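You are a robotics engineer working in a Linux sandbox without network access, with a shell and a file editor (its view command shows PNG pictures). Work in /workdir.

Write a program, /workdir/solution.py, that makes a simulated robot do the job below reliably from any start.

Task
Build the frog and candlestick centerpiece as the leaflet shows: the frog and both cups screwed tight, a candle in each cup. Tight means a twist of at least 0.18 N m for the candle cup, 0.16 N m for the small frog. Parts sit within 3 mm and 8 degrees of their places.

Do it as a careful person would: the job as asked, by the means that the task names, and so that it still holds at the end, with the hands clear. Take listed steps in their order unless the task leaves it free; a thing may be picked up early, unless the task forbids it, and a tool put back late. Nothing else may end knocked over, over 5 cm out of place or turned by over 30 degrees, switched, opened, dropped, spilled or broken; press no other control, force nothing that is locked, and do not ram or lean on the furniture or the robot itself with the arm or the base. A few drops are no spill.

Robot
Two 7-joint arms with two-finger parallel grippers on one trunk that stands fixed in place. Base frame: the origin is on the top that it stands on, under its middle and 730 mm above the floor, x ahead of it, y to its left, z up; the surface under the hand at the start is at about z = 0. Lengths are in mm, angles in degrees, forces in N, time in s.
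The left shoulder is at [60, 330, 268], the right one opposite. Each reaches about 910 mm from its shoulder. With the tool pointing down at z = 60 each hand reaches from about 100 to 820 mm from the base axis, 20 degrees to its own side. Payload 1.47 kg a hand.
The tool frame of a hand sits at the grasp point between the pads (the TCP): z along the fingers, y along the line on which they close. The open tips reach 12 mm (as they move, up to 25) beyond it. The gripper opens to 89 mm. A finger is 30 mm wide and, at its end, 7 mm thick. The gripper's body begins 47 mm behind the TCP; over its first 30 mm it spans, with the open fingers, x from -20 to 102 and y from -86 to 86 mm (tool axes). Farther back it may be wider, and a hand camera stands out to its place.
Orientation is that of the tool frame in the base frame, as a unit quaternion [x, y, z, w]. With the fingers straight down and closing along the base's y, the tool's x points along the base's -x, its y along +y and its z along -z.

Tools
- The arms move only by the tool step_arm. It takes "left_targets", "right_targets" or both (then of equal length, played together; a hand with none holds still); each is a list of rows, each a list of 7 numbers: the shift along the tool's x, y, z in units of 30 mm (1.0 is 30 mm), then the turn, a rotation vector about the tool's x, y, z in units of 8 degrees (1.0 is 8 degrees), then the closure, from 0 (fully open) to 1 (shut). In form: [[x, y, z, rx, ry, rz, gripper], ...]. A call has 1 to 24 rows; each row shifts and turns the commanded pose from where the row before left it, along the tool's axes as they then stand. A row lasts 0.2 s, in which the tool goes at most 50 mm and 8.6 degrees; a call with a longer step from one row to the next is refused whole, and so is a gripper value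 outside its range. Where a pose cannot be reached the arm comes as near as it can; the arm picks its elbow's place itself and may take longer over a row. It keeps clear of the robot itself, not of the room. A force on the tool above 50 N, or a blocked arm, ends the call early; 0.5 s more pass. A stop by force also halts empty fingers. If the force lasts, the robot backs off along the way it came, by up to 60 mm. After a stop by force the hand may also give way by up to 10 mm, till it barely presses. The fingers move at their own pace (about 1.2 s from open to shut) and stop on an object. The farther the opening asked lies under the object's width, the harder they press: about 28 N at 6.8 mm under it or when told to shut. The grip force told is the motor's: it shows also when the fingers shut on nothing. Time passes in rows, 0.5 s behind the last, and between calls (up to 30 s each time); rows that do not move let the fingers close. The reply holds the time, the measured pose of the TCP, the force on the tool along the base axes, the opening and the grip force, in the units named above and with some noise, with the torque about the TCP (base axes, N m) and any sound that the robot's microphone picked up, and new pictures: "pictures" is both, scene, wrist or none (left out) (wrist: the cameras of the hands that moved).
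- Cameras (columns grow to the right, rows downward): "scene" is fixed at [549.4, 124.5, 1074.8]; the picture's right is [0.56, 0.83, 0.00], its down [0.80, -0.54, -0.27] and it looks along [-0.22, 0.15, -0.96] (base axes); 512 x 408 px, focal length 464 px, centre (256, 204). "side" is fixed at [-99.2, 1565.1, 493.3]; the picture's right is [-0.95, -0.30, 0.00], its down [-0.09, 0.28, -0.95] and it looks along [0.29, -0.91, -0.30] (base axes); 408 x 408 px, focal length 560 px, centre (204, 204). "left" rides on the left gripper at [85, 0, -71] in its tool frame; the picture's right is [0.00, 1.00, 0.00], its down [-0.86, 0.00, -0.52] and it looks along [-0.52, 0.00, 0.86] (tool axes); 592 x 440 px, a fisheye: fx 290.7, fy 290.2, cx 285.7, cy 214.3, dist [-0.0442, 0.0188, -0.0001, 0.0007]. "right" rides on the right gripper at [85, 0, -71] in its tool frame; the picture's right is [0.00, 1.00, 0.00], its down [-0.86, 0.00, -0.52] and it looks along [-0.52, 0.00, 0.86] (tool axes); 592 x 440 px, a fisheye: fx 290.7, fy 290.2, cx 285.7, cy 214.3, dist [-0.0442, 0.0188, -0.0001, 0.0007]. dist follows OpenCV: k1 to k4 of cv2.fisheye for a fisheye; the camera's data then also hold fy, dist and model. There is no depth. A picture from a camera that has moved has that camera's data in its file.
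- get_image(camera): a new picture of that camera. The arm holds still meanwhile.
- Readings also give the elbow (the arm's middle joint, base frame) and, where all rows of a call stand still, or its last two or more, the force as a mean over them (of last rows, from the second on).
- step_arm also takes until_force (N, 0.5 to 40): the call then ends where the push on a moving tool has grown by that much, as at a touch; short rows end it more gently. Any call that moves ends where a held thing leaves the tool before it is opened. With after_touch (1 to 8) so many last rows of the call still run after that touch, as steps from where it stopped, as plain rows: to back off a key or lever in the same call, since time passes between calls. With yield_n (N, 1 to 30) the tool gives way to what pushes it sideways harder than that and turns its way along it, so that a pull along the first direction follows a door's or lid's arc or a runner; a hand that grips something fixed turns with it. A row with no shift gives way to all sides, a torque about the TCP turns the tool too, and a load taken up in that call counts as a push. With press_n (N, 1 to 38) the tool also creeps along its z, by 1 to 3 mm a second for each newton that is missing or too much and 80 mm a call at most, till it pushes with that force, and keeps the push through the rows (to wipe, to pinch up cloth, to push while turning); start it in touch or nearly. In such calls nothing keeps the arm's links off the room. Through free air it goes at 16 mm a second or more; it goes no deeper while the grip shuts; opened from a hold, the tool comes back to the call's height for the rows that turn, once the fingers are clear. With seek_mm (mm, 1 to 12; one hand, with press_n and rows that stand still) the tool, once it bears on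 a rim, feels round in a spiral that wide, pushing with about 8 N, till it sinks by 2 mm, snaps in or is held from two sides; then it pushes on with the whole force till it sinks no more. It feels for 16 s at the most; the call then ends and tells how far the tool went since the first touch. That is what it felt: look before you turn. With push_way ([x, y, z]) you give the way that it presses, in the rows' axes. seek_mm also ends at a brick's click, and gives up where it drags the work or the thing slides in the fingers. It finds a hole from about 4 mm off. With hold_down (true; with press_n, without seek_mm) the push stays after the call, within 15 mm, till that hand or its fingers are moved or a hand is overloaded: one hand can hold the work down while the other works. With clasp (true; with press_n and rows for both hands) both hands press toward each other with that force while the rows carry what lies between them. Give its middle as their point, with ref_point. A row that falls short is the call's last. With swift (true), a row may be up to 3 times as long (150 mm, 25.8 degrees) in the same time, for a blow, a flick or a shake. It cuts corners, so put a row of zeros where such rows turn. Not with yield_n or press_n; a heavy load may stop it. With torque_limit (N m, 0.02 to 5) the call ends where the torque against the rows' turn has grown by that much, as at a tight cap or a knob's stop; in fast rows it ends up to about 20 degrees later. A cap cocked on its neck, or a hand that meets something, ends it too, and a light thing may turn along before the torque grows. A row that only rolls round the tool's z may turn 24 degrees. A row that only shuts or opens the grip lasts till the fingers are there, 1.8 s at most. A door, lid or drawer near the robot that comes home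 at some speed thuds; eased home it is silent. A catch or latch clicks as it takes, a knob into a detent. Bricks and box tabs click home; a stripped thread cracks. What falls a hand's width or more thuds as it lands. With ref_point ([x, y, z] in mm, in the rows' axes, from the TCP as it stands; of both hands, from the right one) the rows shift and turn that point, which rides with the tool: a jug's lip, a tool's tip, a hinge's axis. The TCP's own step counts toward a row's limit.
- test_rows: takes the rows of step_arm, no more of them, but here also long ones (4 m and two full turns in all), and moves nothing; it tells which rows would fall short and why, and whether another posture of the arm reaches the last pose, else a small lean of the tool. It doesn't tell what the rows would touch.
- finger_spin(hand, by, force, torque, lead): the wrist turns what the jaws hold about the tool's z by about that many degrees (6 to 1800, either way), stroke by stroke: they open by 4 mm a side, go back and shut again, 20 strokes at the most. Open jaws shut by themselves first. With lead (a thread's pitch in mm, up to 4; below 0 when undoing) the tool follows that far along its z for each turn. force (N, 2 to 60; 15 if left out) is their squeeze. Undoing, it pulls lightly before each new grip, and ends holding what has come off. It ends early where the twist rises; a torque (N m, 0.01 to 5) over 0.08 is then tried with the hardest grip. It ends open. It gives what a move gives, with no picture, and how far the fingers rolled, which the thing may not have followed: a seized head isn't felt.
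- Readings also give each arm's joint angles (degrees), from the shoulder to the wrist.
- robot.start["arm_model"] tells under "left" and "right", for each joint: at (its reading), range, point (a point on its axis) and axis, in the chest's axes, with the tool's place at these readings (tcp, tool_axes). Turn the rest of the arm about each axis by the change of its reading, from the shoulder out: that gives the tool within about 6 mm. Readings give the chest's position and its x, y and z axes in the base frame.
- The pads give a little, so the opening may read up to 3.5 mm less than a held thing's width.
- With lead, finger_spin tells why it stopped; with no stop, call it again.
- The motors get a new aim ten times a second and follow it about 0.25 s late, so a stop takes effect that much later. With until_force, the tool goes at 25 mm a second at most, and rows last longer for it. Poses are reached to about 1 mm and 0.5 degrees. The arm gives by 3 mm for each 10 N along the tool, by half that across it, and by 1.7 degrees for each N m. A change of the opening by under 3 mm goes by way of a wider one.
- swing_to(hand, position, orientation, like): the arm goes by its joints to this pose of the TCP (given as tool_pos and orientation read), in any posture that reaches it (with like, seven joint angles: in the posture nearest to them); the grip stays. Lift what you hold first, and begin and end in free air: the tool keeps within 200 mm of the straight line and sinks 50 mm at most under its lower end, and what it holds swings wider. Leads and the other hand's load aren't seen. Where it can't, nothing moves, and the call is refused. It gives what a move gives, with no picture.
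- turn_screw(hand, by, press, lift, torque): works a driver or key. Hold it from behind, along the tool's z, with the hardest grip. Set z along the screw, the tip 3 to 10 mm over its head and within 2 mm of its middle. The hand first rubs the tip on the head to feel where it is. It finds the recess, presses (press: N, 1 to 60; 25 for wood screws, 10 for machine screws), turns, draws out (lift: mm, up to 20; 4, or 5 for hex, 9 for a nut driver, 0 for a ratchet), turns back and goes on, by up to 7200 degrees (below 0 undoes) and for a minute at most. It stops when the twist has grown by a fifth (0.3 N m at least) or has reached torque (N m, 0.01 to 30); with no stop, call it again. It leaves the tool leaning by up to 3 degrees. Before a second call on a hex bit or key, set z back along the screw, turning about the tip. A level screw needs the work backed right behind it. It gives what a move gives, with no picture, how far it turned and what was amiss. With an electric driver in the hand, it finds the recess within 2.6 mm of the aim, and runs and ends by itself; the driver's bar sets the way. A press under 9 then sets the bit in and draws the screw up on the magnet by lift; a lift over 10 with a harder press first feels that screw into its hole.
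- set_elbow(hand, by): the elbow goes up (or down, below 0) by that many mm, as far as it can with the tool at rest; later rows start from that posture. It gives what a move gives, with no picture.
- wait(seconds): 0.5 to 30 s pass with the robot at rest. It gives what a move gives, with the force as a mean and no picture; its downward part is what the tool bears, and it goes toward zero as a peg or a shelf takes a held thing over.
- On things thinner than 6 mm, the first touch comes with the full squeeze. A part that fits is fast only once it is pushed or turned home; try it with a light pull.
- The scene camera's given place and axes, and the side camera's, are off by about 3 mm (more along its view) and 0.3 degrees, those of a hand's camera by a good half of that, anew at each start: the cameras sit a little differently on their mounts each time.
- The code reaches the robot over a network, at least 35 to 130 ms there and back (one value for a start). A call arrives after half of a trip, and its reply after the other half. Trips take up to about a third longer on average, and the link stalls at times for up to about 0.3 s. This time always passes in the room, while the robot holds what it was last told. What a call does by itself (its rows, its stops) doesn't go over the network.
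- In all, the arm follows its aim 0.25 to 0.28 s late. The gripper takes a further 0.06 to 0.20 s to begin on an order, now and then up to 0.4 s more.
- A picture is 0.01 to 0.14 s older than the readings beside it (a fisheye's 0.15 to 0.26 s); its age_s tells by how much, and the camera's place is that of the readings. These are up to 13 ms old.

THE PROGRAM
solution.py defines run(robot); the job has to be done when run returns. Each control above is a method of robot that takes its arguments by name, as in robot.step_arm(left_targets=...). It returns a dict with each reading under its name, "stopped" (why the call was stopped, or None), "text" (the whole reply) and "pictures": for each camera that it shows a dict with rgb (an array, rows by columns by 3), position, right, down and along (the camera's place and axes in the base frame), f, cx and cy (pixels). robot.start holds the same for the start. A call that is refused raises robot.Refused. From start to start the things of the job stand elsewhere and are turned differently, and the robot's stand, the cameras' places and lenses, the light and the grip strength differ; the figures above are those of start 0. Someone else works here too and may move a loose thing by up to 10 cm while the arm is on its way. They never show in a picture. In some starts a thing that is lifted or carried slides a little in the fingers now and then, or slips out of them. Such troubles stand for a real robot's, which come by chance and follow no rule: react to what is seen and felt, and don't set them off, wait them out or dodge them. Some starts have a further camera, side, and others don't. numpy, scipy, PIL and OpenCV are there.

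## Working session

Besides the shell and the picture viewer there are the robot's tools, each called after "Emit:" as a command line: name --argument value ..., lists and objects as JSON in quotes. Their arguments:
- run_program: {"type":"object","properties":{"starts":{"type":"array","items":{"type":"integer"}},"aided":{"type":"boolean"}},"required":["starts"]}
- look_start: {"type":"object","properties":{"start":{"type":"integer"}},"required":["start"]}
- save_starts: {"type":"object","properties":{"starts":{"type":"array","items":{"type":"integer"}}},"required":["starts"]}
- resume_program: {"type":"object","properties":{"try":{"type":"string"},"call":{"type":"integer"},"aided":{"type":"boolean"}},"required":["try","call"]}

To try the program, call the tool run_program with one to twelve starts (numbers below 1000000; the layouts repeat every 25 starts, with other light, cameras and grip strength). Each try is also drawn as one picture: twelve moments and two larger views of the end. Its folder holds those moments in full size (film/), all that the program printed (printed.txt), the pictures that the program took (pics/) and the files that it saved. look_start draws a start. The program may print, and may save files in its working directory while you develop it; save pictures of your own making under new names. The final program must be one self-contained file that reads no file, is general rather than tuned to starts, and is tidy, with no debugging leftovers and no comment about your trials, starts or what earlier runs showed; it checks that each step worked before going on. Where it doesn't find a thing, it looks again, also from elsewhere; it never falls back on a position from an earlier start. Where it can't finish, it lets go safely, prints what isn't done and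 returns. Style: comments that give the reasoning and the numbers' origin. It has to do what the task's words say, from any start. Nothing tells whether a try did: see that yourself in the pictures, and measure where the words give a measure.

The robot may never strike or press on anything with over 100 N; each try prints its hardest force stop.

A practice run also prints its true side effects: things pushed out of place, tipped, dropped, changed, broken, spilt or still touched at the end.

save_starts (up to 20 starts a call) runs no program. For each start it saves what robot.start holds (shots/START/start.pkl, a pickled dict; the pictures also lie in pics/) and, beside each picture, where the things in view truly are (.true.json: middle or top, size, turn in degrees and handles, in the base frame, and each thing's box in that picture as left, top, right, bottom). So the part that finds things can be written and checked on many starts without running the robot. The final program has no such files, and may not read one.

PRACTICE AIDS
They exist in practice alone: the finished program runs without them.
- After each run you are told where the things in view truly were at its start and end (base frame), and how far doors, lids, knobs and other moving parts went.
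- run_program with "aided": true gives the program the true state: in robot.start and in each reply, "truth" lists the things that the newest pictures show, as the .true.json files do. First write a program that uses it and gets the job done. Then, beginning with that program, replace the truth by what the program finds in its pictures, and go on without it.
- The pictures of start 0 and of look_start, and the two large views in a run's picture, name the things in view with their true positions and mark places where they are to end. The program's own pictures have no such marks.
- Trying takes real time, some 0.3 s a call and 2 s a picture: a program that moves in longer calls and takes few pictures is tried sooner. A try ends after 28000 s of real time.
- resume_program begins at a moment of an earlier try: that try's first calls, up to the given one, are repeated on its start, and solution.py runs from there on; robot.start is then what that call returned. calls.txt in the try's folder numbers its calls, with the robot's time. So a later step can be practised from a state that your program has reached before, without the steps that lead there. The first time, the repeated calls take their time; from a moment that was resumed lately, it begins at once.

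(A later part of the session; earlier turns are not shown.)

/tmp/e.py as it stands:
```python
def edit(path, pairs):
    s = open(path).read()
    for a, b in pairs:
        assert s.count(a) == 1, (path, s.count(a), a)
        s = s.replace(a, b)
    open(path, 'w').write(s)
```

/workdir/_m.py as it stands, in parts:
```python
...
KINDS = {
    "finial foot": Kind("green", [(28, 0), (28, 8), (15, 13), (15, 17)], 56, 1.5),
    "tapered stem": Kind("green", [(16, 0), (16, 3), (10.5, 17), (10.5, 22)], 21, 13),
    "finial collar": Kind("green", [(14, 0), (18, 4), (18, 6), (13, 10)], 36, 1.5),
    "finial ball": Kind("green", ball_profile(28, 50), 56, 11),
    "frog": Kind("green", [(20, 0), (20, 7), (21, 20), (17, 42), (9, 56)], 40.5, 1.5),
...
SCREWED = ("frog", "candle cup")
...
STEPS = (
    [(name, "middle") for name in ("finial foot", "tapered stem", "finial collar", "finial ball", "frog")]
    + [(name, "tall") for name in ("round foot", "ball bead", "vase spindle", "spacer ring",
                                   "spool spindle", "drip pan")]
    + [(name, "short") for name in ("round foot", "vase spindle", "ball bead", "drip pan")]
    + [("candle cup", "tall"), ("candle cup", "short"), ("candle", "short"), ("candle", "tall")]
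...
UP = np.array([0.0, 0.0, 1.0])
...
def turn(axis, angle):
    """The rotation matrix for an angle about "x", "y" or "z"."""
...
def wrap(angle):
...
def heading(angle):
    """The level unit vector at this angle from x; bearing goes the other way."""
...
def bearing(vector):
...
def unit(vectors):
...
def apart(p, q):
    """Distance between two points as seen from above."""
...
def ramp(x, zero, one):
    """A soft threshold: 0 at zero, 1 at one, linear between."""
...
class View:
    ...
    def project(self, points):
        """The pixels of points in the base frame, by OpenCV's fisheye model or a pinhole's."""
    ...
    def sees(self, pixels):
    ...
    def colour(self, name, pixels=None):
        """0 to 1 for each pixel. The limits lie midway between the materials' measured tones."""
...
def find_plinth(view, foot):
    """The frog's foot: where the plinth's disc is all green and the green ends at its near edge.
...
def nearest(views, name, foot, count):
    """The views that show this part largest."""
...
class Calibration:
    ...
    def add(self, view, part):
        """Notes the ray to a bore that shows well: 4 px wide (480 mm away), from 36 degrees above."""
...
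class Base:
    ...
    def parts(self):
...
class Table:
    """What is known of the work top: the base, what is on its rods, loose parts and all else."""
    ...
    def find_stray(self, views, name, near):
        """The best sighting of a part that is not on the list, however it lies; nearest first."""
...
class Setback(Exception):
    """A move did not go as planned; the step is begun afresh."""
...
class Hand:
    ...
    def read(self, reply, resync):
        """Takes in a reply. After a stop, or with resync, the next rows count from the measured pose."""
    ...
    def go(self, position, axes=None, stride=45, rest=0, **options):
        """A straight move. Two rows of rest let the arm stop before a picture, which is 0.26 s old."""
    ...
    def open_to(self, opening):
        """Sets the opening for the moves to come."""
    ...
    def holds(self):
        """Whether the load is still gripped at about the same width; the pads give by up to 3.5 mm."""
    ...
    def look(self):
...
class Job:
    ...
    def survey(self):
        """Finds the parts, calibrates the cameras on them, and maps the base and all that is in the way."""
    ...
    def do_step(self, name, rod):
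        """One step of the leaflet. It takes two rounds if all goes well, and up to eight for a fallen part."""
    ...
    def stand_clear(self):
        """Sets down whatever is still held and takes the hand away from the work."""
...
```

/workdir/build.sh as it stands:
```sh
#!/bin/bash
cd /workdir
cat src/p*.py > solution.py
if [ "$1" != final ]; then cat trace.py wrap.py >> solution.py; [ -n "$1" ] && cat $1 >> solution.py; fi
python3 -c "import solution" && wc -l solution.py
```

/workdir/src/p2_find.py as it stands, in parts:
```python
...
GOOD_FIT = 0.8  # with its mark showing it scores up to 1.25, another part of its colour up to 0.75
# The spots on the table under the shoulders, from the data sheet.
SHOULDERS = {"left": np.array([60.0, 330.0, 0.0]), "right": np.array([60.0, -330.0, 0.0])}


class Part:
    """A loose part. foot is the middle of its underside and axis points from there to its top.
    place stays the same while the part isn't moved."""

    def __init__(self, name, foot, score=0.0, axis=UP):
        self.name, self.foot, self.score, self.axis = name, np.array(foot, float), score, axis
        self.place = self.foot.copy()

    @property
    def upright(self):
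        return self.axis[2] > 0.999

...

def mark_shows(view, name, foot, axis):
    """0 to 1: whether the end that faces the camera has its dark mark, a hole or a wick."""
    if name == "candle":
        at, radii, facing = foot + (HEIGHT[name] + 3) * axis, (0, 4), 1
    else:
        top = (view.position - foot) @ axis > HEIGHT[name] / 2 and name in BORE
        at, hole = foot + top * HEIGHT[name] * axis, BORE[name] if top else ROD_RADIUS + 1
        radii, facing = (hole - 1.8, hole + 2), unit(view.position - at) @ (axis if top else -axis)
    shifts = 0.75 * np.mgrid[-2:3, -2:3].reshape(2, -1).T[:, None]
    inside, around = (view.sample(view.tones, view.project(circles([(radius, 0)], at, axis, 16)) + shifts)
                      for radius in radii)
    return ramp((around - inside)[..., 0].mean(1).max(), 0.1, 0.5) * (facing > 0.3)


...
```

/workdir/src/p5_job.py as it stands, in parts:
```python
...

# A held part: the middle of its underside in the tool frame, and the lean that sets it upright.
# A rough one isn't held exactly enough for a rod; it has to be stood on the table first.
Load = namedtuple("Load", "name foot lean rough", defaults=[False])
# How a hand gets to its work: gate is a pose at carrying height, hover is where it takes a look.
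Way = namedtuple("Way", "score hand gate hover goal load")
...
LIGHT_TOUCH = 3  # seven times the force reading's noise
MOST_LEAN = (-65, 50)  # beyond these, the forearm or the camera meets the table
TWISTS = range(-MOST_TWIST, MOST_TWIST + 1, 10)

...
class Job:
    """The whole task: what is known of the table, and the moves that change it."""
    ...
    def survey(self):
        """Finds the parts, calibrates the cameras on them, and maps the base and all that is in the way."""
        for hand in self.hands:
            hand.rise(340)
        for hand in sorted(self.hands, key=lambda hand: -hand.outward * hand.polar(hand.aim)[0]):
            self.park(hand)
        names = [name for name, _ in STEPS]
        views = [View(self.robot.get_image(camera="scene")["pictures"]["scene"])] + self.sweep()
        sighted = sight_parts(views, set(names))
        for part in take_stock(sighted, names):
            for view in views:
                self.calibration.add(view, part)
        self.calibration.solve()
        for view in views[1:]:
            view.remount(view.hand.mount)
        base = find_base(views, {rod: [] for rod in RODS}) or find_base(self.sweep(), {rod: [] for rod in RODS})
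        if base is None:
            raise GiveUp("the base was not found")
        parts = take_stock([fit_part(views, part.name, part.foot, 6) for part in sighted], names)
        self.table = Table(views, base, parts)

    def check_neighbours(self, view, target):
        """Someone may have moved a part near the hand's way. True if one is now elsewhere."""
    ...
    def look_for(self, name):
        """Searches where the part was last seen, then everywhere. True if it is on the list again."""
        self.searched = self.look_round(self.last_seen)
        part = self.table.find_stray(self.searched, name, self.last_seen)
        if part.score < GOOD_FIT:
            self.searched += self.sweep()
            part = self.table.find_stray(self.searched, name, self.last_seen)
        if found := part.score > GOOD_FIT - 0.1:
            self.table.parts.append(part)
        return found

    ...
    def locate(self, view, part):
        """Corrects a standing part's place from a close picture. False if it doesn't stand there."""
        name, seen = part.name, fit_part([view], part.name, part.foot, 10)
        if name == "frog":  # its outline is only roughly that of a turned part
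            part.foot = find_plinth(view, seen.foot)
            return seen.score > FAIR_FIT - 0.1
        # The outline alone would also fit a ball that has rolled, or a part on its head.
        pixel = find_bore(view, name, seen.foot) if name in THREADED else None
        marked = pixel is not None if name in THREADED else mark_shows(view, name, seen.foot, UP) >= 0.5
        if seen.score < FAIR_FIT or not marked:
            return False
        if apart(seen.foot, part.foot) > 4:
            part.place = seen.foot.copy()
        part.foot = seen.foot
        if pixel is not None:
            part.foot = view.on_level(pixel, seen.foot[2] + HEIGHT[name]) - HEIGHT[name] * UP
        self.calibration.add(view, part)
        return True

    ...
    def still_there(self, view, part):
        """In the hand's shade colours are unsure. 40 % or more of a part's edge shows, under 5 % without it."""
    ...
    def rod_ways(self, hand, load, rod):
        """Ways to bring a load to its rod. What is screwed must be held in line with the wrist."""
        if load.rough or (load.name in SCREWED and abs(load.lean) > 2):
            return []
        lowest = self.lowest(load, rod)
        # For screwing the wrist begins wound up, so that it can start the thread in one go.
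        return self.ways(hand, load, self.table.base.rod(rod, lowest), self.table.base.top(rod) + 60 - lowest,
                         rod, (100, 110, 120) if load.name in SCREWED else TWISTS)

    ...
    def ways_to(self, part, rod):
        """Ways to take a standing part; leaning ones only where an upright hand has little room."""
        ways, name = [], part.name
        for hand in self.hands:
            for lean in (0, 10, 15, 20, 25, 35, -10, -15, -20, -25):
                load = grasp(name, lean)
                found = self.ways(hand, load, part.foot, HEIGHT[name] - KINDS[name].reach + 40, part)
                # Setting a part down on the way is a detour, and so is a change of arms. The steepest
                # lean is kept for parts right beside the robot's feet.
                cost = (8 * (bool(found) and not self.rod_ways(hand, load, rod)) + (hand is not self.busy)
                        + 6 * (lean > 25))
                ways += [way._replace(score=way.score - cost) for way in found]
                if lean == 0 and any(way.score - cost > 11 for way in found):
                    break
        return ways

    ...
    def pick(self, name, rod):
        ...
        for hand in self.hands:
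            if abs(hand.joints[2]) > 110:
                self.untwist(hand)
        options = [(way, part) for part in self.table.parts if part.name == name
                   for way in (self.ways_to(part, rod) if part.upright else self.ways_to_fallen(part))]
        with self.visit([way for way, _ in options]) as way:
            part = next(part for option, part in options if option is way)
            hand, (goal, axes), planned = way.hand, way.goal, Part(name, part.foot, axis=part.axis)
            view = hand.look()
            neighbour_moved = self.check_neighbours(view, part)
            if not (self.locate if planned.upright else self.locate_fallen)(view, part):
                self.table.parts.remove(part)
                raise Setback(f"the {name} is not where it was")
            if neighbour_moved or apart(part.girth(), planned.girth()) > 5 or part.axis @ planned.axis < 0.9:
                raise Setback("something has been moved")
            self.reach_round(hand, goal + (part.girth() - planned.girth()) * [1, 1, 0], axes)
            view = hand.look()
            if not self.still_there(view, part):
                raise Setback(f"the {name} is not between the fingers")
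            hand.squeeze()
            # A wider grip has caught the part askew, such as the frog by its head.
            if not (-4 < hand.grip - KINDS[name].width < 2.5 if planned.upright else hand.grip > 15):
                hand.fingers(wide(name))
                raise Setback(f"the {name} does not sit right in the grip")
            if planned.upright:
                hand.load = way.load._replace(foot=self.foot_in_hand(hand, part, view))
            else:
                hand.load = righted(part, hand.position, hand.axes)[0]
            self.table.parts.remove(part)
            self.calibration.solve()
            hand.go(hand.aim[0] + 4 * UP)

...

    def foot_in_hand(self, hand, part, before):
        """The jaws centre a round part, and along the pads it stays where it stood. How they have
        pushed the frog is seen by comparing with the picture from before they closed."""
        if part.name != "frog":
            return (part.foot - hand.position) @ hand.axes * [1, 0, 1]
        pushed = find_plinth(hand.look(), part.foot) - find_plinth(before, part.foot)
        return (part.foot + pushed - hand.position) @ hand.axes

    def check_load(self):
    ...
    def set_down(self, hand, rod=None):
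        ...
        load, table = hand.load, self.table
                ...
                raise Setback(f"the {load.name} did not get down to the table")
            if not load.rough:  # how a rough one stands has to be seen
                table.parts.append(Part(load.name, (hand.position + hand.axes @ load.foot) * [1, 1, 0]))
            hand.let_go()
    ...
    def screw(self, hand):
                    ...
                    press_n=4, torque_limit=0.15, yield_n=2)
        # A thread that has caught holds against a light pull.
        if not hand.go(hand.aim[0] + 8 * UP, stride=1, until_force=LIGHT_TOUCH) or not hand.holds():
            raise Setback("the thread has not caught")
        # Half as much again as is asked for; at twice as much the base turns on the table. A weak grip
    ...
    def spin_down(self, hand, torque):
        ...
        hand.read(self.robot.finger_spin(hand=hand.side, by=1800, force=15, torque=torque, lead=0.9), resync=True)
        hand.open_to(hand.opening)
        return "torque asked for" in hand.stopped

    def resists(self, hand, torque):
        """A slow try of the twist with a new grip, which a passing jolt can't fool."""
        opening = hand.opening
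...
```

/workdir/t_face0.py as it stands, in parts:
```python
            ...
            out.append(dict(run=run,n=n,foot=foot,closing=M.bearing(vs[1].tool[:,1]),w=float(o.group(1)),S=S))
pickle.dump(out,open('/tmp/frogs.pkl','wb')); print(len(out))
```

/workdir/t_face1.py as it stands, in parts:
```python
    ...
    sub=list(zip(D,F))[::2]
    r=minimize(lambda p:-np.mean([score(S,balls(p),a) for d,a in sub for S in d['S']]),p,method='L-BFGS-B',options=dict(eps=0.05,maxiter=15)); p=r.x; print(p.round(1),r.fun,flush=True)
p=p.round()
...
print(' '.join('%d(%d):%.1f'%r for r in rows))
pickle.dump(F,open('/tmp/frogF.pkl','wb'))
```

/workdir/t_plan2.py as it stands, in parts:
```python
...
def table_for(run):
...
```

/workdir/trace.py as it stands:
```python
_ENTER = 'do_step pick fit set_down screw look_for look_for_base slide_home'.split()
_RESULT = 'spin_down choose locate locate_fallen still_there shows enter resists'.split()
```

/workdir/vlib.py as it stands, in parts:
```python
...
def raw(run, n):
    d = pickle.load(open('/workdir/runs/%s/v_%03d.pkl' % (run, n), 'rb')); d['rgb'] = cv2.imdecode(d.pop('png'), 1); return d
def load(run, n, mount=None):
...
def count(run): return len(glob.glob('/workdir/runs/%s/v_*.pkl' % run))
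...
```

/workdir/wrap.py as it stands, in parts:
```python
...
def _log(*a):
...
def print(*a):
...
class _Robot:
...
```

```bash
cd /workdir; cat > t_face2.py <<'E'
from vlib import *
from scipy.optimize import minimize
D=pickle.load(open('/tmp/frogs.pkl','rb')); F=pickle.load(open('/tmp/frogF.pkl','rb'))
out=[]; seen=set()
for d,f in zip(D,F):
    if d['run'] in seen: continue
    seen.add(d['run']); run=d['run']
    try:
        r=raw(run,24); foot=[p[1] for p in r['parts'] if p[0]=='frog'][0]
        mounts={}
        for n in range(24,count(run)+1):
            x=pickle.load(open('runs/%s/v_%03d.pkl'%(run,n),'rb'))
            if 'cam' in x: mounts.setdefault(x['cam'],x['mount'])
            if len(mounts)==2: break
        vs=[load(run,n,mounts.get(raw(run,n).get('cam'))) for n in range(1,24)]
    except Exception as e: print(run,repr(e)); continue
    S=[]
    for v in M.nearest(vs,'frog',foot,6):
        spots=foot+np.mgrid[-50:51:2,-50:51:2,28:29].reshape(3,-1).T; px=v.project(spots)
        S.append((v.position-foot,M.unit(spots-v.position),(2*v.colour('green',px)-1)*v.sees(px)))
    out.append(dict(run=run,f=f,S=S,close=d['S'],moved=apart(foot,d['foot'])))
pickle.dump(out,open('/tmp/frogS.pkl','wb')); print(len(out))
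E
time python3 t_face2.py
cat > t_face3.py <<'E'
from vlib import *
from scipy.optimize import minimize
D=pickle.load(open('/tmp/frogS.pkl','rb')); C=pickle.load(open('/tmp/frogs.pkl','rb')); F=pickle.load(open('/tmp/frogF.pkl','rb'))
def score(S,B,a):
    pos,rays,g=S; c=B[:,:3]@turn('z',a).T-pos
    d=np.sqrt(np.maximum((c**2).sum(1)-(rays@c.T)**2,0))-B[:,3]
    return ramp(d.min(1),1,-1)@g
A=np.arange(0,360,10)
est=lambda SS,B:A[np.argmax([sum(score(S,B,a) for S in SS) for a in A])]
def balls(p): return np.array([(x,0,z,r) for x,z,r in np.reshape(p,(-1,3))])
def report(B):
    print(B[:,[0,2,3]].tolist())
    print(' survey',sorted(int(wrap(est(d['S'],B)-d['f'])) for d in D))
    print(' 3views',sorted(int(wrap(est(d['S'][:3],B)-d['f'])) for d in D))
    e=sorted(int(wrap(est(d['S'][:1],B)-f)) for d,f in zip(C,F)); print(' hover',e[:8],e[-8:])
    e=sorted(int(wrap(est(d['S'][1:],B)-f)) for d,f in zip(C,F)); print(' between',e[:8],e[-8:])
report(balls([-1,11,22,12,35,13]))
for p in ([-1,11,22,12,35,13],[-1,11,20,2,25,16,12,40,12]):
    r=minimize(lambda p:-np.mean([score(S,balls(p),d['f']) for d in D[::2] for S in d['S'][:3]+d['close']]),np.array(p,float),method='L-BFGS-B',options=dict(eps=0.05,maxiter=25)); print(r.fun)
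    report(balls(r.x.round()))
E
time python3 t_face3.py
```

```text
74
[[-1, 11, 22], [12, 35, 13]]
 survey [-40, -25, -20, -20, -20, -20, -20, -20, -20, -20, -20, -20, -15, -15, -15, -15, -15, -10, -5, -5, -5, -5, -5, -5, -5, -5, 0, 0, 0, 0, 0, 0, 0, 0, 0, 5, 5, 5, 5, 5, 5, 5, 5, 5, 5, 5, 5, 5, 5, 5, 5, 5, 5, 5, 5, 5, 5, 10, 10, 10, 10, 15, 15, 15, 15, 15, 15, 15, 20, 20, 20, 20, 25, 25]
 3views [-30, -20, -20, -20, -20, -20, -20, -20, -20, -20, -20, -15, -10, -5, -5, -5, -5, -5, -5, -5, -5, -5, -5, -5, -5, -5, -5, -5, -5, 0, 0, 0, 0, 0, 0, 0, 0, 0, 5, 5, 5, 5, 5, 5, 5, 5, 5, 5, 5, 5, 5, 5, 5, 5, 5, 5, 5, 5, 5, 10, 10, 10, 10, 15, 15, 15, 15, 15, 15, 20, 20, 20, 20, 25]
 hover [-75, -75, -75, -35, -20, -15, -15, -15] [25, 30, 45, 45, 55, 55, 65, 65]
 between [-20, -15, -10, -10, -10, -10, -10, -5] [10, 10, 15, 15, 25, 25, 25, 35]
-416.05360448081086
[[-1.0, 11.0, 22.0], [11.0, 35.0, 14.0]]
 survey [-30, -20, -20, -20, -20, -20, -20, -20, -20, -20, -20, -15, -15, -15, -5, -5, -5, -5, -5, -5, -5, -5, -5, -5, -5, -5, -5, 0, 0, 0, 0, 0, 0, 0, 0, 0, 0, 0, 5, 5, 5, 5, 5, 5, 5, 5, 5, 5, 5, 5, 5, 5, 5, 5, 5, 5, 5, 5, 5, 5, 5, 5, 10, 10, 10, 10, 10, 15, 15, 15, 15, 15, 20, 20]
 3views [-20, -20, -20, -20, -15, -15, -10, -10, -10, -10, -10, -10, -10, -10, -5, -5, -5, -5, -5, -5, -5, -5, -5, -5, -5, 0, 0, 0, 0, 0, 0, 0, 0, 0, 0, 5, 5, 5, 5, 5, 5, 5, 5, 5, 5, 5, 5, 5, 5, 5, 5, 5, 5, 5, 5, 5, 5, 5, 5, 5, 5, 10, 10, 10, 10, 10, 15, 15, 15, 15, 15, 15, 20, 20]
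 hover [-35, -20, -15, -15, -15, -10, -10, -10] [25, 30, 45, 45, 55, 55, 55, 55]
 between [-10, -10, -10, -5, -5, -5, -5, -5] [10, 10, 15, 15, 20, 25, 35, 35]
-417.2720196462279
[[-1.0, 11.0, 22.0], [-3.0, 23.0, 14.0], [12.0, 35.0, 14.0]]
 survey [-30, -20, -20, -20, -20, -20, -20, -20, -20, -15, -15, -15, -15, -10, -10, -5, -5, -5, -5, -5, -5, -5, -5, -5, -5, -5, 0, 0, 0, 0, 0, 0, 0, 0, 0, 0, 0, 0, 5, 5, 5, 5, 5, 5, 5, 5, 5, 5, 5, 5, 5, 5, 5, 5, 5, 5, 5, 5, 5, 5, 5, 5, 5, 5, 10, 10, 10, 10, 10, 15, 15, 15, 15, 20]
 3views [-20, -20, -15, -15, -10, -10, -10, -10, -10, -10, -10, -10, -10, -5, -5, -5, -5, -5, -5, -5, -5, -5, -5, -5, -5, -5, -5, -5, -5, -5, 0, 0, 0, 0, 0, 0, 0, 0, 0, 0, 5, 5, 5, 5, 5, 5, 5, 5, 5, 5, 5, 5, 5, 5, 5, 5, 5, 5, 5, 5, 10, 10, 10, 10, 10, 10, 15, 15, 15, 15, 15, 15, 20, 20]
 hover [-65, -65, -65, -35, -20, -15, -15, -15] [25, 30, 45, 45, 45, 45, 55, 55]
 between [-15, -10, -10, -10, -10, -5, -5, -5] [10, 10, 15, 15, 15, 20, 25, 35]
real	0m37.002s
user	0m33.341s
sys	0m1.795s

real	0m51.435s
user	0m54.152s
sys	0m0.106s
```

```bash
cd /workdir; cat > /tmp/ed1.py <<'E'
import sys; sys.path.insert(0,'/tmp')
from e import edit
edit('src/p2_find.py', [
('''    place stays the same while the part isn't moved."""
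''','''    place stays the same while the part isn't moved. Only the frog has a facing."""
'''),
('''        self.place = self.foot.copy()
''','''        self.place, self.facing = self.foot.copy(), np.zeros(3)
'''),
('''def mark_shows(''','''def find_facing(views, foot):
    """The way that the standing frog faces, to about 20 degrees. Two balls, one for its body and
    one for its head, are turned till they cover the most green and the least else."""
    centres, radii, angles = np.array([[-1, 0, 11], [11, 0, 35]]), np.array([22, 14]), np.arange(0, 360, 10)
    spots, scores = foot + np.mgrid[-50:51:2, -50:51:2, 28:29].reshape(3, -1).T, np.zeros(len(angles))
    for view in nearest(views, "frog", foot, 3):
        rays, pixels = unit(spots - view.position)[:, None], view.project(spots)
        votes = (2 * view.colour("green", pixels) - 1) * view.sees(pixels)
        for index, angle in enumerate(angles):
            misses = np.linalg.norm(np.cross(rays, foot + centres @ turn("z", angle).T - view.position), axis=-1)
            scores[index] += ramp((misses - radii).min(1), 1, -1) @ votes
    return heading(angles[scores.argmax()])


def mark_shows('''),
])
edit('src/p5_job.py', [
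('''        self.table = Table(views, base, parts)
''','''        for frog in (part for part in parts if part.name == "frog"):
            frog.facing = find_facing(views, frog.foot)
        self.table = Table(views, base, parts)
'''),
('''        if found := part.score > GOOD_FIT - 0.1:
''','''        if name == "frog":
            part.facing = find_facing(self.searched, part.foot)
        if found := part.score > GOOD_FIT - 0.1:
'''),
('''                # Setting a part down on the way is a detour, and so is a change of arms. The steepest
                # lean is kept for parts right beside the robot's feet.
                cost = (8 * (bool(found) and not self.rod_ways(hand, load, rod)) + (hand is not self.busy)
                        + 6 * (lean > 25))
                ways += [way._replace(score=way.score - cost) for way in found]
                if lean == 0 and any(way.score - cost > 11 for way in found):
                    break
''','''                # A change of arms costs a little. The steepest lean is kept for parts beside the robot's feet.
                cost = (hand is not self.busy) + 6 * (lean > 25)
                # A part has to be set down on the way if this grip can't take it to its rod. So has the
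                # frog, if the jaws are 30 degrees or more from square to it: they then tilt it by its nose.
                stranded = bool(found) and not self.rod_ways(hand, load, rod)
                detours = [max(stranded, ramp(abs(part.facing @ way.goal[1][:, 1]), 0.1, 0.5)) for way in found]
                found = [way._replace(score=way.score - cost - 8 * detour) for way, detour in zip(found, detours)]
                ways += found
                if lean == 0 and any(way.score > 11 for way in found):
                    break
'''),
('''            # A wider grip has caught the part askew, such as the frog by its head.
            if not (-4 < hand.grip - KINDS[name].width < 2.5 if planned.upright else hand.grip > 15):
''','''            # A square grip is up to 1.2 mm wider than the part; one on the frog's nose by up to 4.5 mm.
            excess = hand.grip - KINDS[name].width
            if not (-4 < excess < 5 if planned.upright else hand.grip > 15):
'''),
('''foot=self.foot_in_hand(hand, part, view))
''','''foot=self.foot_in_hand(hand, part, view), rough=excess > 1.3)
'''),
('''        # A thread that has caught holds against a light pull.
        if not hand.go(hand.aim[0] + 8 * UP, stride=1, until_force=LIGHT_TOUCH) or not hand.holds():
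''','''        # A thread that has caught holds against a pull of 5 N, where a loose part binds with 3 at most.
        # The force counts from the push that is still on.
        if not hand.go(hand.aim[0] + 12 * UP, stride=0.6, until_force=4 + 5) or not hand.holds():
'''),
('''        hand.open_to(hand.opening)
        return "torque asked for" in hand.stopped
''','''        hand.open_to(hand.opening)
        if hand.opening < 15:
            raise Setback("the part has come off its rod")
        return "torque asked for" in hand.stopped
'''),
])
E
python3 /tmp/ed1.py && ./build.sh && cat > t_face4.py <<'E'
from t_plan2 import *
D={d['run']:d for d in pickle.load(open('/tmp/frogS.pkl','rb'))}
done=set()
for run in sorted(D,reverse=True):
    k=int(run.split('start')[1])%25
    if k in done: continue
    done.add(k)
    T=table_for(run); J=M.Job(R); J.table=T
    for name,rod in M.STEPS[:4]:
        T.parts=[p for p in T.parts if p.name!=name]; T.base.stacks[rod].append(name)
    p=[p for p in T.parts if p.name=='frog'][0]
    p.facing=M.find_facing([load(run,n) for n in range(1,24)],p.foot)
    w=max(J.ways_to(p,'middle'),key=lambda w:w.score); f=p.facing; p.facing=np.zeros(3); w0=max(J.ways_to(p,'middle'),key=lambda w:w.score)
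    print(run,p.foot[:2],'err %.0f'%wrap(bearing(f)-D[run]['f']),w.hand.side,'lean',w.load.lean,'score %.1f (was %.1f)'%(w.score,w0.score),'off %.0f'%np.degrees(np.arcsin(abs(heading(D[run]['f'])@w.goal[1][:,1]))),'' if J.rod_ways(w.hand,w.load,'middle') else 'RELAY', '' if J.rod_ways(w0.hand,w0.load,'middle') else 'wasRELAY',flush=True)
E
python3 t_face4.py
```

```text
1847 solution.py
043_start65 [152.9 132.4] err 0 right lean 0 score 13.3 (was 14.0) off 1  
043_start62 [ 454.9 -167.3] err -10 left lean 0 score 13.5 (was 14.0) off 12  
043_start60 [ 397.3 -359.7] err -5 right lean 0 score 13.2 (was 14.0) off 0  
043_start58 [201.7 130.7] err 0 left lean 0 score 13.2 (was 14.0) off 5  
041_start68 [ 254.3 -649.5] err 20 right lean 0 score 5.7 (was 13.7) off 61  
041_start67 [ 368.6 -307.3] err 5 left lean 0 score 13.8 (was 14.0) off 11  
041_start66 [101.  207.6] err -10 left lean 20 score 1.0 (was 1.0) off 21 RELAY wasRELAY
041_start64 [234.1 114.6] err 10 right lean 0 score 12.3 (was 14.0) off 9  
041_start63 [121.4 128.1] err 0 right lean 0 score 12.8 (was 14.0) off 8  
041_start61 [272.1 -24.9] err 5 right lean 0 score 13.7 (was 14.0) off 10  
041_start59 [246.7  38.9] err -5 left lean 0 score 12.3 (was 14.0) off 2  
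040_start57 [224.7 165.7] err 5 left lean 0 score 13.7 (was 14.0) off 0  
040_start56 [ 206.3 -465.5] err -5 right lean 10 score 3.5 (was 3.5) off 48 RELAY wasRELAY
040_start55 [251.8 -60.1] err -20 left lean 0 score 13.2 (was 14.0) off 14  
040_start54 [ 338.6 -134.9] err -15 right lean 0 score 13.3 (was 13.5) off 20  
040_start53 [ 446.4 -211.6] err -5 right lean 0 score 13.7 (was 13.8) off 8  
040_start52 [  17.1 -140.5] err 10 right lean 10 score 2.8 (was 3.6) off 83 RELAY 
040_start51 [  36.1 -181.1] err 5 right lean 15 score 1.9 (was 1.9) off 76 RELAY wasRELAY
040_start50 [455.3 505. ] err -5 left lean 0 score 13.0 (was 14.0) off 1  
040_start49 [410.8 152.3] err 5 left lean 0 score 12.9 (was 14.0) off 8  
040_start46 [457.5  12.8] err -20 left lean 0 score 13.8 (was 14.0) off 19  
030_start48 [ 456.6 -104.4] err 5 left lean 0 score 13.8 (was 14.0) off 7  
030_start47 [372.1  43.7] err 15 right lean 0 score 6.8 (was 13.5) off 25  
030_start45 [ 370.6 -383.2] err -5 right lean 0 score 11.9 (was 13.5) off 5  
030_start44 [ 191.3 -242.9] err 5 right lean 15 score 2.2 (was 2.2) off 19 RELAY wasRELAY
```

```bash
cd /workdir; python3 - <<'E'
import sys; sys.path.insert(0,'/tmp')
from e import edit
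edit('src/p5_job.py', [
('''            if not load.rough:  # how a rough one stands has to be seen
''','''            if not load.rough and load.name != "frog":  # how a rough one stands, or the frog faces, has to be seen
''')])
E
./build.sh; grep -h "find_stray.* frog" runs/*/log.txt | sed 's/<<.*>//' | cut -c1-150; cat > t_face5.py <<'E'
from t_plan2 import *
D={d['run']:d for d in pickle.load(open('/tmp/frogS.pkl','rb'))}
out=[]
for run in sorted(D,reverse=True)[6:46]:
    T=table_for(run); vs=[load(run,n) for n in range(2,24)]
    p=[p for p in T.parts if p.name=='frog'][0]; T.parts.remove(p)
    q=T.find_stray(M.nearest(vs,'frog',p.foot,3),'frog',p.foot)
    out.append('%s:%.2f/%.0f%s'%(run[-2:],q.score,apart(q.foot,p.foot),'' if q.upright else ' TILT'))
print(*out)
E
time python3 t_face5.py
```

```text
1847 solution.py
 224  431.1   = find_stray  Part(frog [182.6 612.5] 0.84)
 163  314.6   = find_stray  Part(frog [426.   46.9] 0.76)
 208  377.9   = find_stray  Part(frog [424.7  46.6] 0.74 tilt 100 az -90)
 256  491.1   = find_stray  Part(frog [459.   81.9] 0.88)
 407  845.1   = find_stray  Part(frog [ 535.4 -517.7] 0.75)
 453  910.9   = find_stray  Part(frog [ 535.6 -517.4] 0.81)
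 191  292.4   = find_stray  Part(frog [ 388.6 -148.2] 0.87)
68:0.75/2 67:0.85/0 66:0.77/2 65:0.81/2 64:0.80/2 63:0.73/9 TILT 62:0.76/3 61:0.87/1 60:0.85/3 59:0.86/1 58:0.82/0 57:0.88/1 56:0.79/1 55:0.89/1 54:0.82/1 53:0.79/3 52:0.86/22 TILT 51:0.86/23 TILT 50:0.80/0 49:0.84/2 46:0.90/1 43:0.69/3 14:0.81/1 48:0.82/2 47:0.86/1 46:0.90/1 45:0.81/3 44:0.87/1 43:0.72/2 42:0.84/1 41:0.77/4 40:0.76/18 TILT 39:0.80/1 38:0.81/1 37:0.81/1 15:0.76/23 TILT 13:0.80/1 12:0.81/2 36:0.87/1 35:0.82/3
real	1m29.104s
user	1m23.095s
sys	0m3.944s
```

```bash
cd /workdir; python3 - <<'E'
import sys; sys.path.insert(0,'/tmp')
from e import edit
edit('src/p5_job.py', [
('''            if not load.rough and load.name != "frog":  # how a rough one stands, or the frog faces, has to be seen
                table.parts.append(Part(load.name, (hand.position + hand.axes @ load.foot) * [1, 1, 0]))
''','''            if not load.rough:  # how a rough one stands has to be seen
                foot = (hand.position + hand.axes @ load.foot) * [1, 1, 0]
                table.parts.append(Part(load.name, foot, facing=hand.axes @ load.facing))
'''),
('''# A held part: the middle of its underside in the tool frame, and the lean that sets it upright.
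# A rough one isn't held exactly enough for a rod; it has to be stood on the table first.
Load = namedtuple("Load", "name foot lean rough", defaults=[False])
''','''# A held part: the middle of its underside and its facing in the tool frame, and the lean that sets it
# upright. A rough one isn't held exactly enough for a rod; it has to be stood on the table first.
Load = namedtuple("Load", "name foot lean rough facing", defaults=[False, NO_FACING])
'''),
('''TWISTS = range(''','''ASKEW = np.sin(np.radians(30))  # jaws that are so far from square to the frog meet its nose and tilt it
TWISTS = range('''),
('''        if load.rough or (load.name in SCREWED and abs(load.lean) > 2):
''','''        if load.rough or (load.name in SCREWED and (abs(load.lean) > 2 or abs(load.facing[1]) > ASKEW)):
'''),
('''                # A part has to be set down on the way if this grip can't take it to its rod. So has the
                # frog, if the jaws are 30 degrees or more from square to it: they then tilt it by its nose.
''','''                # A grip that can't take the part to its rod means a detour, to set it down and grip anew.
'''),
('''ramp(abs(part.facing @ way.goal[1][:, 1]), 0.1, 0.5))''','''ramp(abs(part.facing @ way.goal[1][:, 1]), 0.1, ASKEW))'''),
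('''            view = hand.look()
            neighbour_moved = self.check_neighbours(view, part)
            if not (self.locate if planned.upright else self.locate_fallen)(view, part):
''','''            above = hand.look()
            neighbour_moved = self.check_neighbours(above, part)
            if not (self.locate if planned.upright else self.locate_fallen)(above, part):
'''),
('''            view = hand.look()
            if not self.still_there(view, part):
''','''            between = hand.look()
            if not self.still_there(between, part):
'''),
('''            # A square grip is up to 1.2 mm wider than the part; one on the frog's nose by up to 4.5 mm.
            excess = hand.grip - KINDS[name].width
            if not (-4 < excess < 5 if planned.upright else hand.grip > 15):
''','''            # The pads give by up to 3.5 mm, and the frog's nose adds up to 4.5 mm.
            if not (-4 < hand.grip - KINDS[name].width < 2 + 3 * (name == "frog") if planned.upright
                    else hand.grip > 15):
'''),
('''                hand.load = way.load._replace(foot=self.foot_in_hand(hand, part, view), rough=excess > 1.3)
''','''                hand.load = self.as_held(way, part, above, between)
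'''),
('''    def foot_in_hand(self, hand, part, before):
        """The jaws centre a round part, and along the pads it stays where it stood. How they have
        pushed the frog is seen by comparing with the picture from before they closed."""
        if part.name != "frog":
            return (part.foot - hand.position) @ hand.axes * [1, 0, 1]
        pushed = find_plinth(hand.look(), part.foot) - find_plinth(before, part.foot)
        return (part.foot + pushed - hand.position) @ hand.axes
''','''    def as_held(self, way, part, above, between):
        """The jaws centre a round part, and along the pads it stays where it stood. How they have
        pushed the frog is seen by comparing with the picture from before they closed."""
        hand = way.hand
        if part.name != "frog":
            return way.load._replace(foot=(part.foot - hand.position) @ hand.axes * [1, 0, 1])
        pushed = find_plinth(hand.look(), part.foot) - find_plinth(between, part.foot)
        return way.load._replace(foot=(part.foot + pushed - hand.position) @ hand.axes,
                                 facing=find_facing([above, between], part.foot) @ hand.axes)
'''),
])
edit('src/p2_find.py', [
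('''    place stays the same while the part isn't moved. Only the frog has a facing."""

    def __init__(self, name, foot, score=0.0, axis=UP):''','''    place stays the same while the part isn't moved."""

    def __init__(self, name, foot, score=0.0, axis=UP, facing=NO_FACING):'''),
('''self.foot.copy(), np.zeros(3)
''','''self.foot.copy(), facing
'''),
('''-330.0, 0.0])}
''','''-330.0, 0.0])}
NO_FACING = np.zeros(3)  # all parts but the frog are round
'''),
])
E
./build.sh; python3 t_face4.py | head -5
```

```text
1851 solution.py
043_start65 [152.9 132.4] err 0 right lean 0 score 13.3 (was 14.0) off 1  
043_start62 [ 454.9 -167.3] err -10 left lean 0 score 13.5 (was 14.0) off 12  
043_start60 [ 397.3 -359.7] err -5 right lean 0 score 13.2 (was 14.0) off 0  
043_start58 [201.7 130.7] err 0 left lean 0 score 13.2 (was 14.0) off 5  
041_start68 [ 254.3 -649.5] err 20 right lean 0 score 5.7 (was 13.7) off 61  
Traceback (most recent call last):
  File "/workdir/t_face4.py", line 14, in <module>
    print(run,p.foot[:2],'err %.0f'%wrap(bearing(f)-D[run]['f']),w.hand.side,'lean',w.load.lean,'score %.1f (was %.1f)'%(w.score,w0.score),'off %.0f'%np.degrees(np.arcsin(abs(heading(D[run]['f'])@w.goal[1][:,1]))),'' if J.rod_ways(w.hand,w.load,'middle') else 'RELAY', '' if J.rod_ways(w0.hand,w0.load,'middle') else 'wasRELAY',flush=True)
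    ~~~~~^^^^^^^^^^^^^^^^^^^^^^^^^^^^^^^^^^^^^^^^^^^^^^^^^^^^^^^^^^^^^^^^^^^^^^^^^^^^^^^^^^^^^^^^^^^^^^^^^^^^^^^^^^^^^^^^^^^^^^^^^^^^^^^^^^^^^^^^^^^^^^^^^^^^^^^^^^^^^^^^^^^^^^^^^^^^^^^^^^^^^^^^^^^^^^^^^^^^^^^^^^^^^^^^^^^^^^^^^^^^^^^^^^^^^^^^^^^^^^^^^^^^^^^^^^^^^^^^^^^^^^^^^^^^^^^^^^^^^^^^^^^^^^^^^^^^^^^^^^^^^^^^^^^^^^^^^^^^^^^^^^^^^^^^^^
BrokenPipeError: [Errno 32] Broken pipe
Exception ignored on flushing sys.stdout:
BrokenPipeError: [Errno 32] Broken pipe
```

```bash
cd /workdir; cat > t_face6.py <<'E'
from vlib import *
C=pickle.load(open('/tmp/frogs.pkl','rb')); F=pickle.load(open('/tmp/frogF.pkl','rb'))
rows=[];ns=[]
for d,f in zip(C,F):
    vs=[load(d['run'],d['n']-1),load(d['run'],d['n'])]
    g=M.find_facing(vs,d['foot']); ns.append(len(M.nearest(vs,'frog',d['foot'],3)))
    rows.append((round(np.degrees(np.arcsin(abs(g@vs[1].tool[:,1])))),d['w']))
print(np.bincount(ns)); print(' '.join('%d:%.1f'%r for r in sorted(rows)[:56]))
E
python3 t_face6.py
cat > exp_frog.py <<'E'
def _exp(robot):
    job = Job(robot); job.survey()
    try:
        for step in (('frog', 'middle'), ('candle cup', 'tall')):
            job.do_step(*step)
    except Exception as e: print('FAILED', repr(e)); _log(_tb.format_exc())
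    job.stand_clear()
def _spin(job, hand, torque):
    hand.read(job.robot.finger_spin(hand=hand.side, by=240, force=15, torque=torque, lead=0.9), resync=True)
    hand.open_to(hand.opening)
    if hand.opening < 15: raise Setback("the part has come off its rod")
    return True
Job.spin_down = _spin
Job.resists = lambda *a: True
def run(robot): _exp(_Robot(robot))
E
./build.sh exp_frog.py
```

```text
[  0   0 116]
6:40.3 6:40.5 7:40.4 7:40.5 12:40.5 13:40.4 13:40.4 14:40.9 15:40.3 15:40.5 15:40.7 15:40.8 18:40.9 18:40.9 22:40.4 22:40.8 22:40.8 22:41.2 23:41.3 25:40.9 25:41.1 25:41.3 25:41.4 25:41.5 26:40.7 28:41.6 28:41.7 28:41.7 29:41.6 29:41.6 31:41.4 31:41.5 31:41.8 32:41.5 33:41.1 33:41.2 33:42.1 34:41.4 35:42.0 36:41.2 40:42.0 40:42.1 41:42.2 43:42.0 43:42.1 43:43.2 43:43.7 45:42.1 45:43.1 47:42.6 47:42.7 47:42.7 48:42.9 48:43.0 49:42.8 49:42.9
1866 solution.py
```

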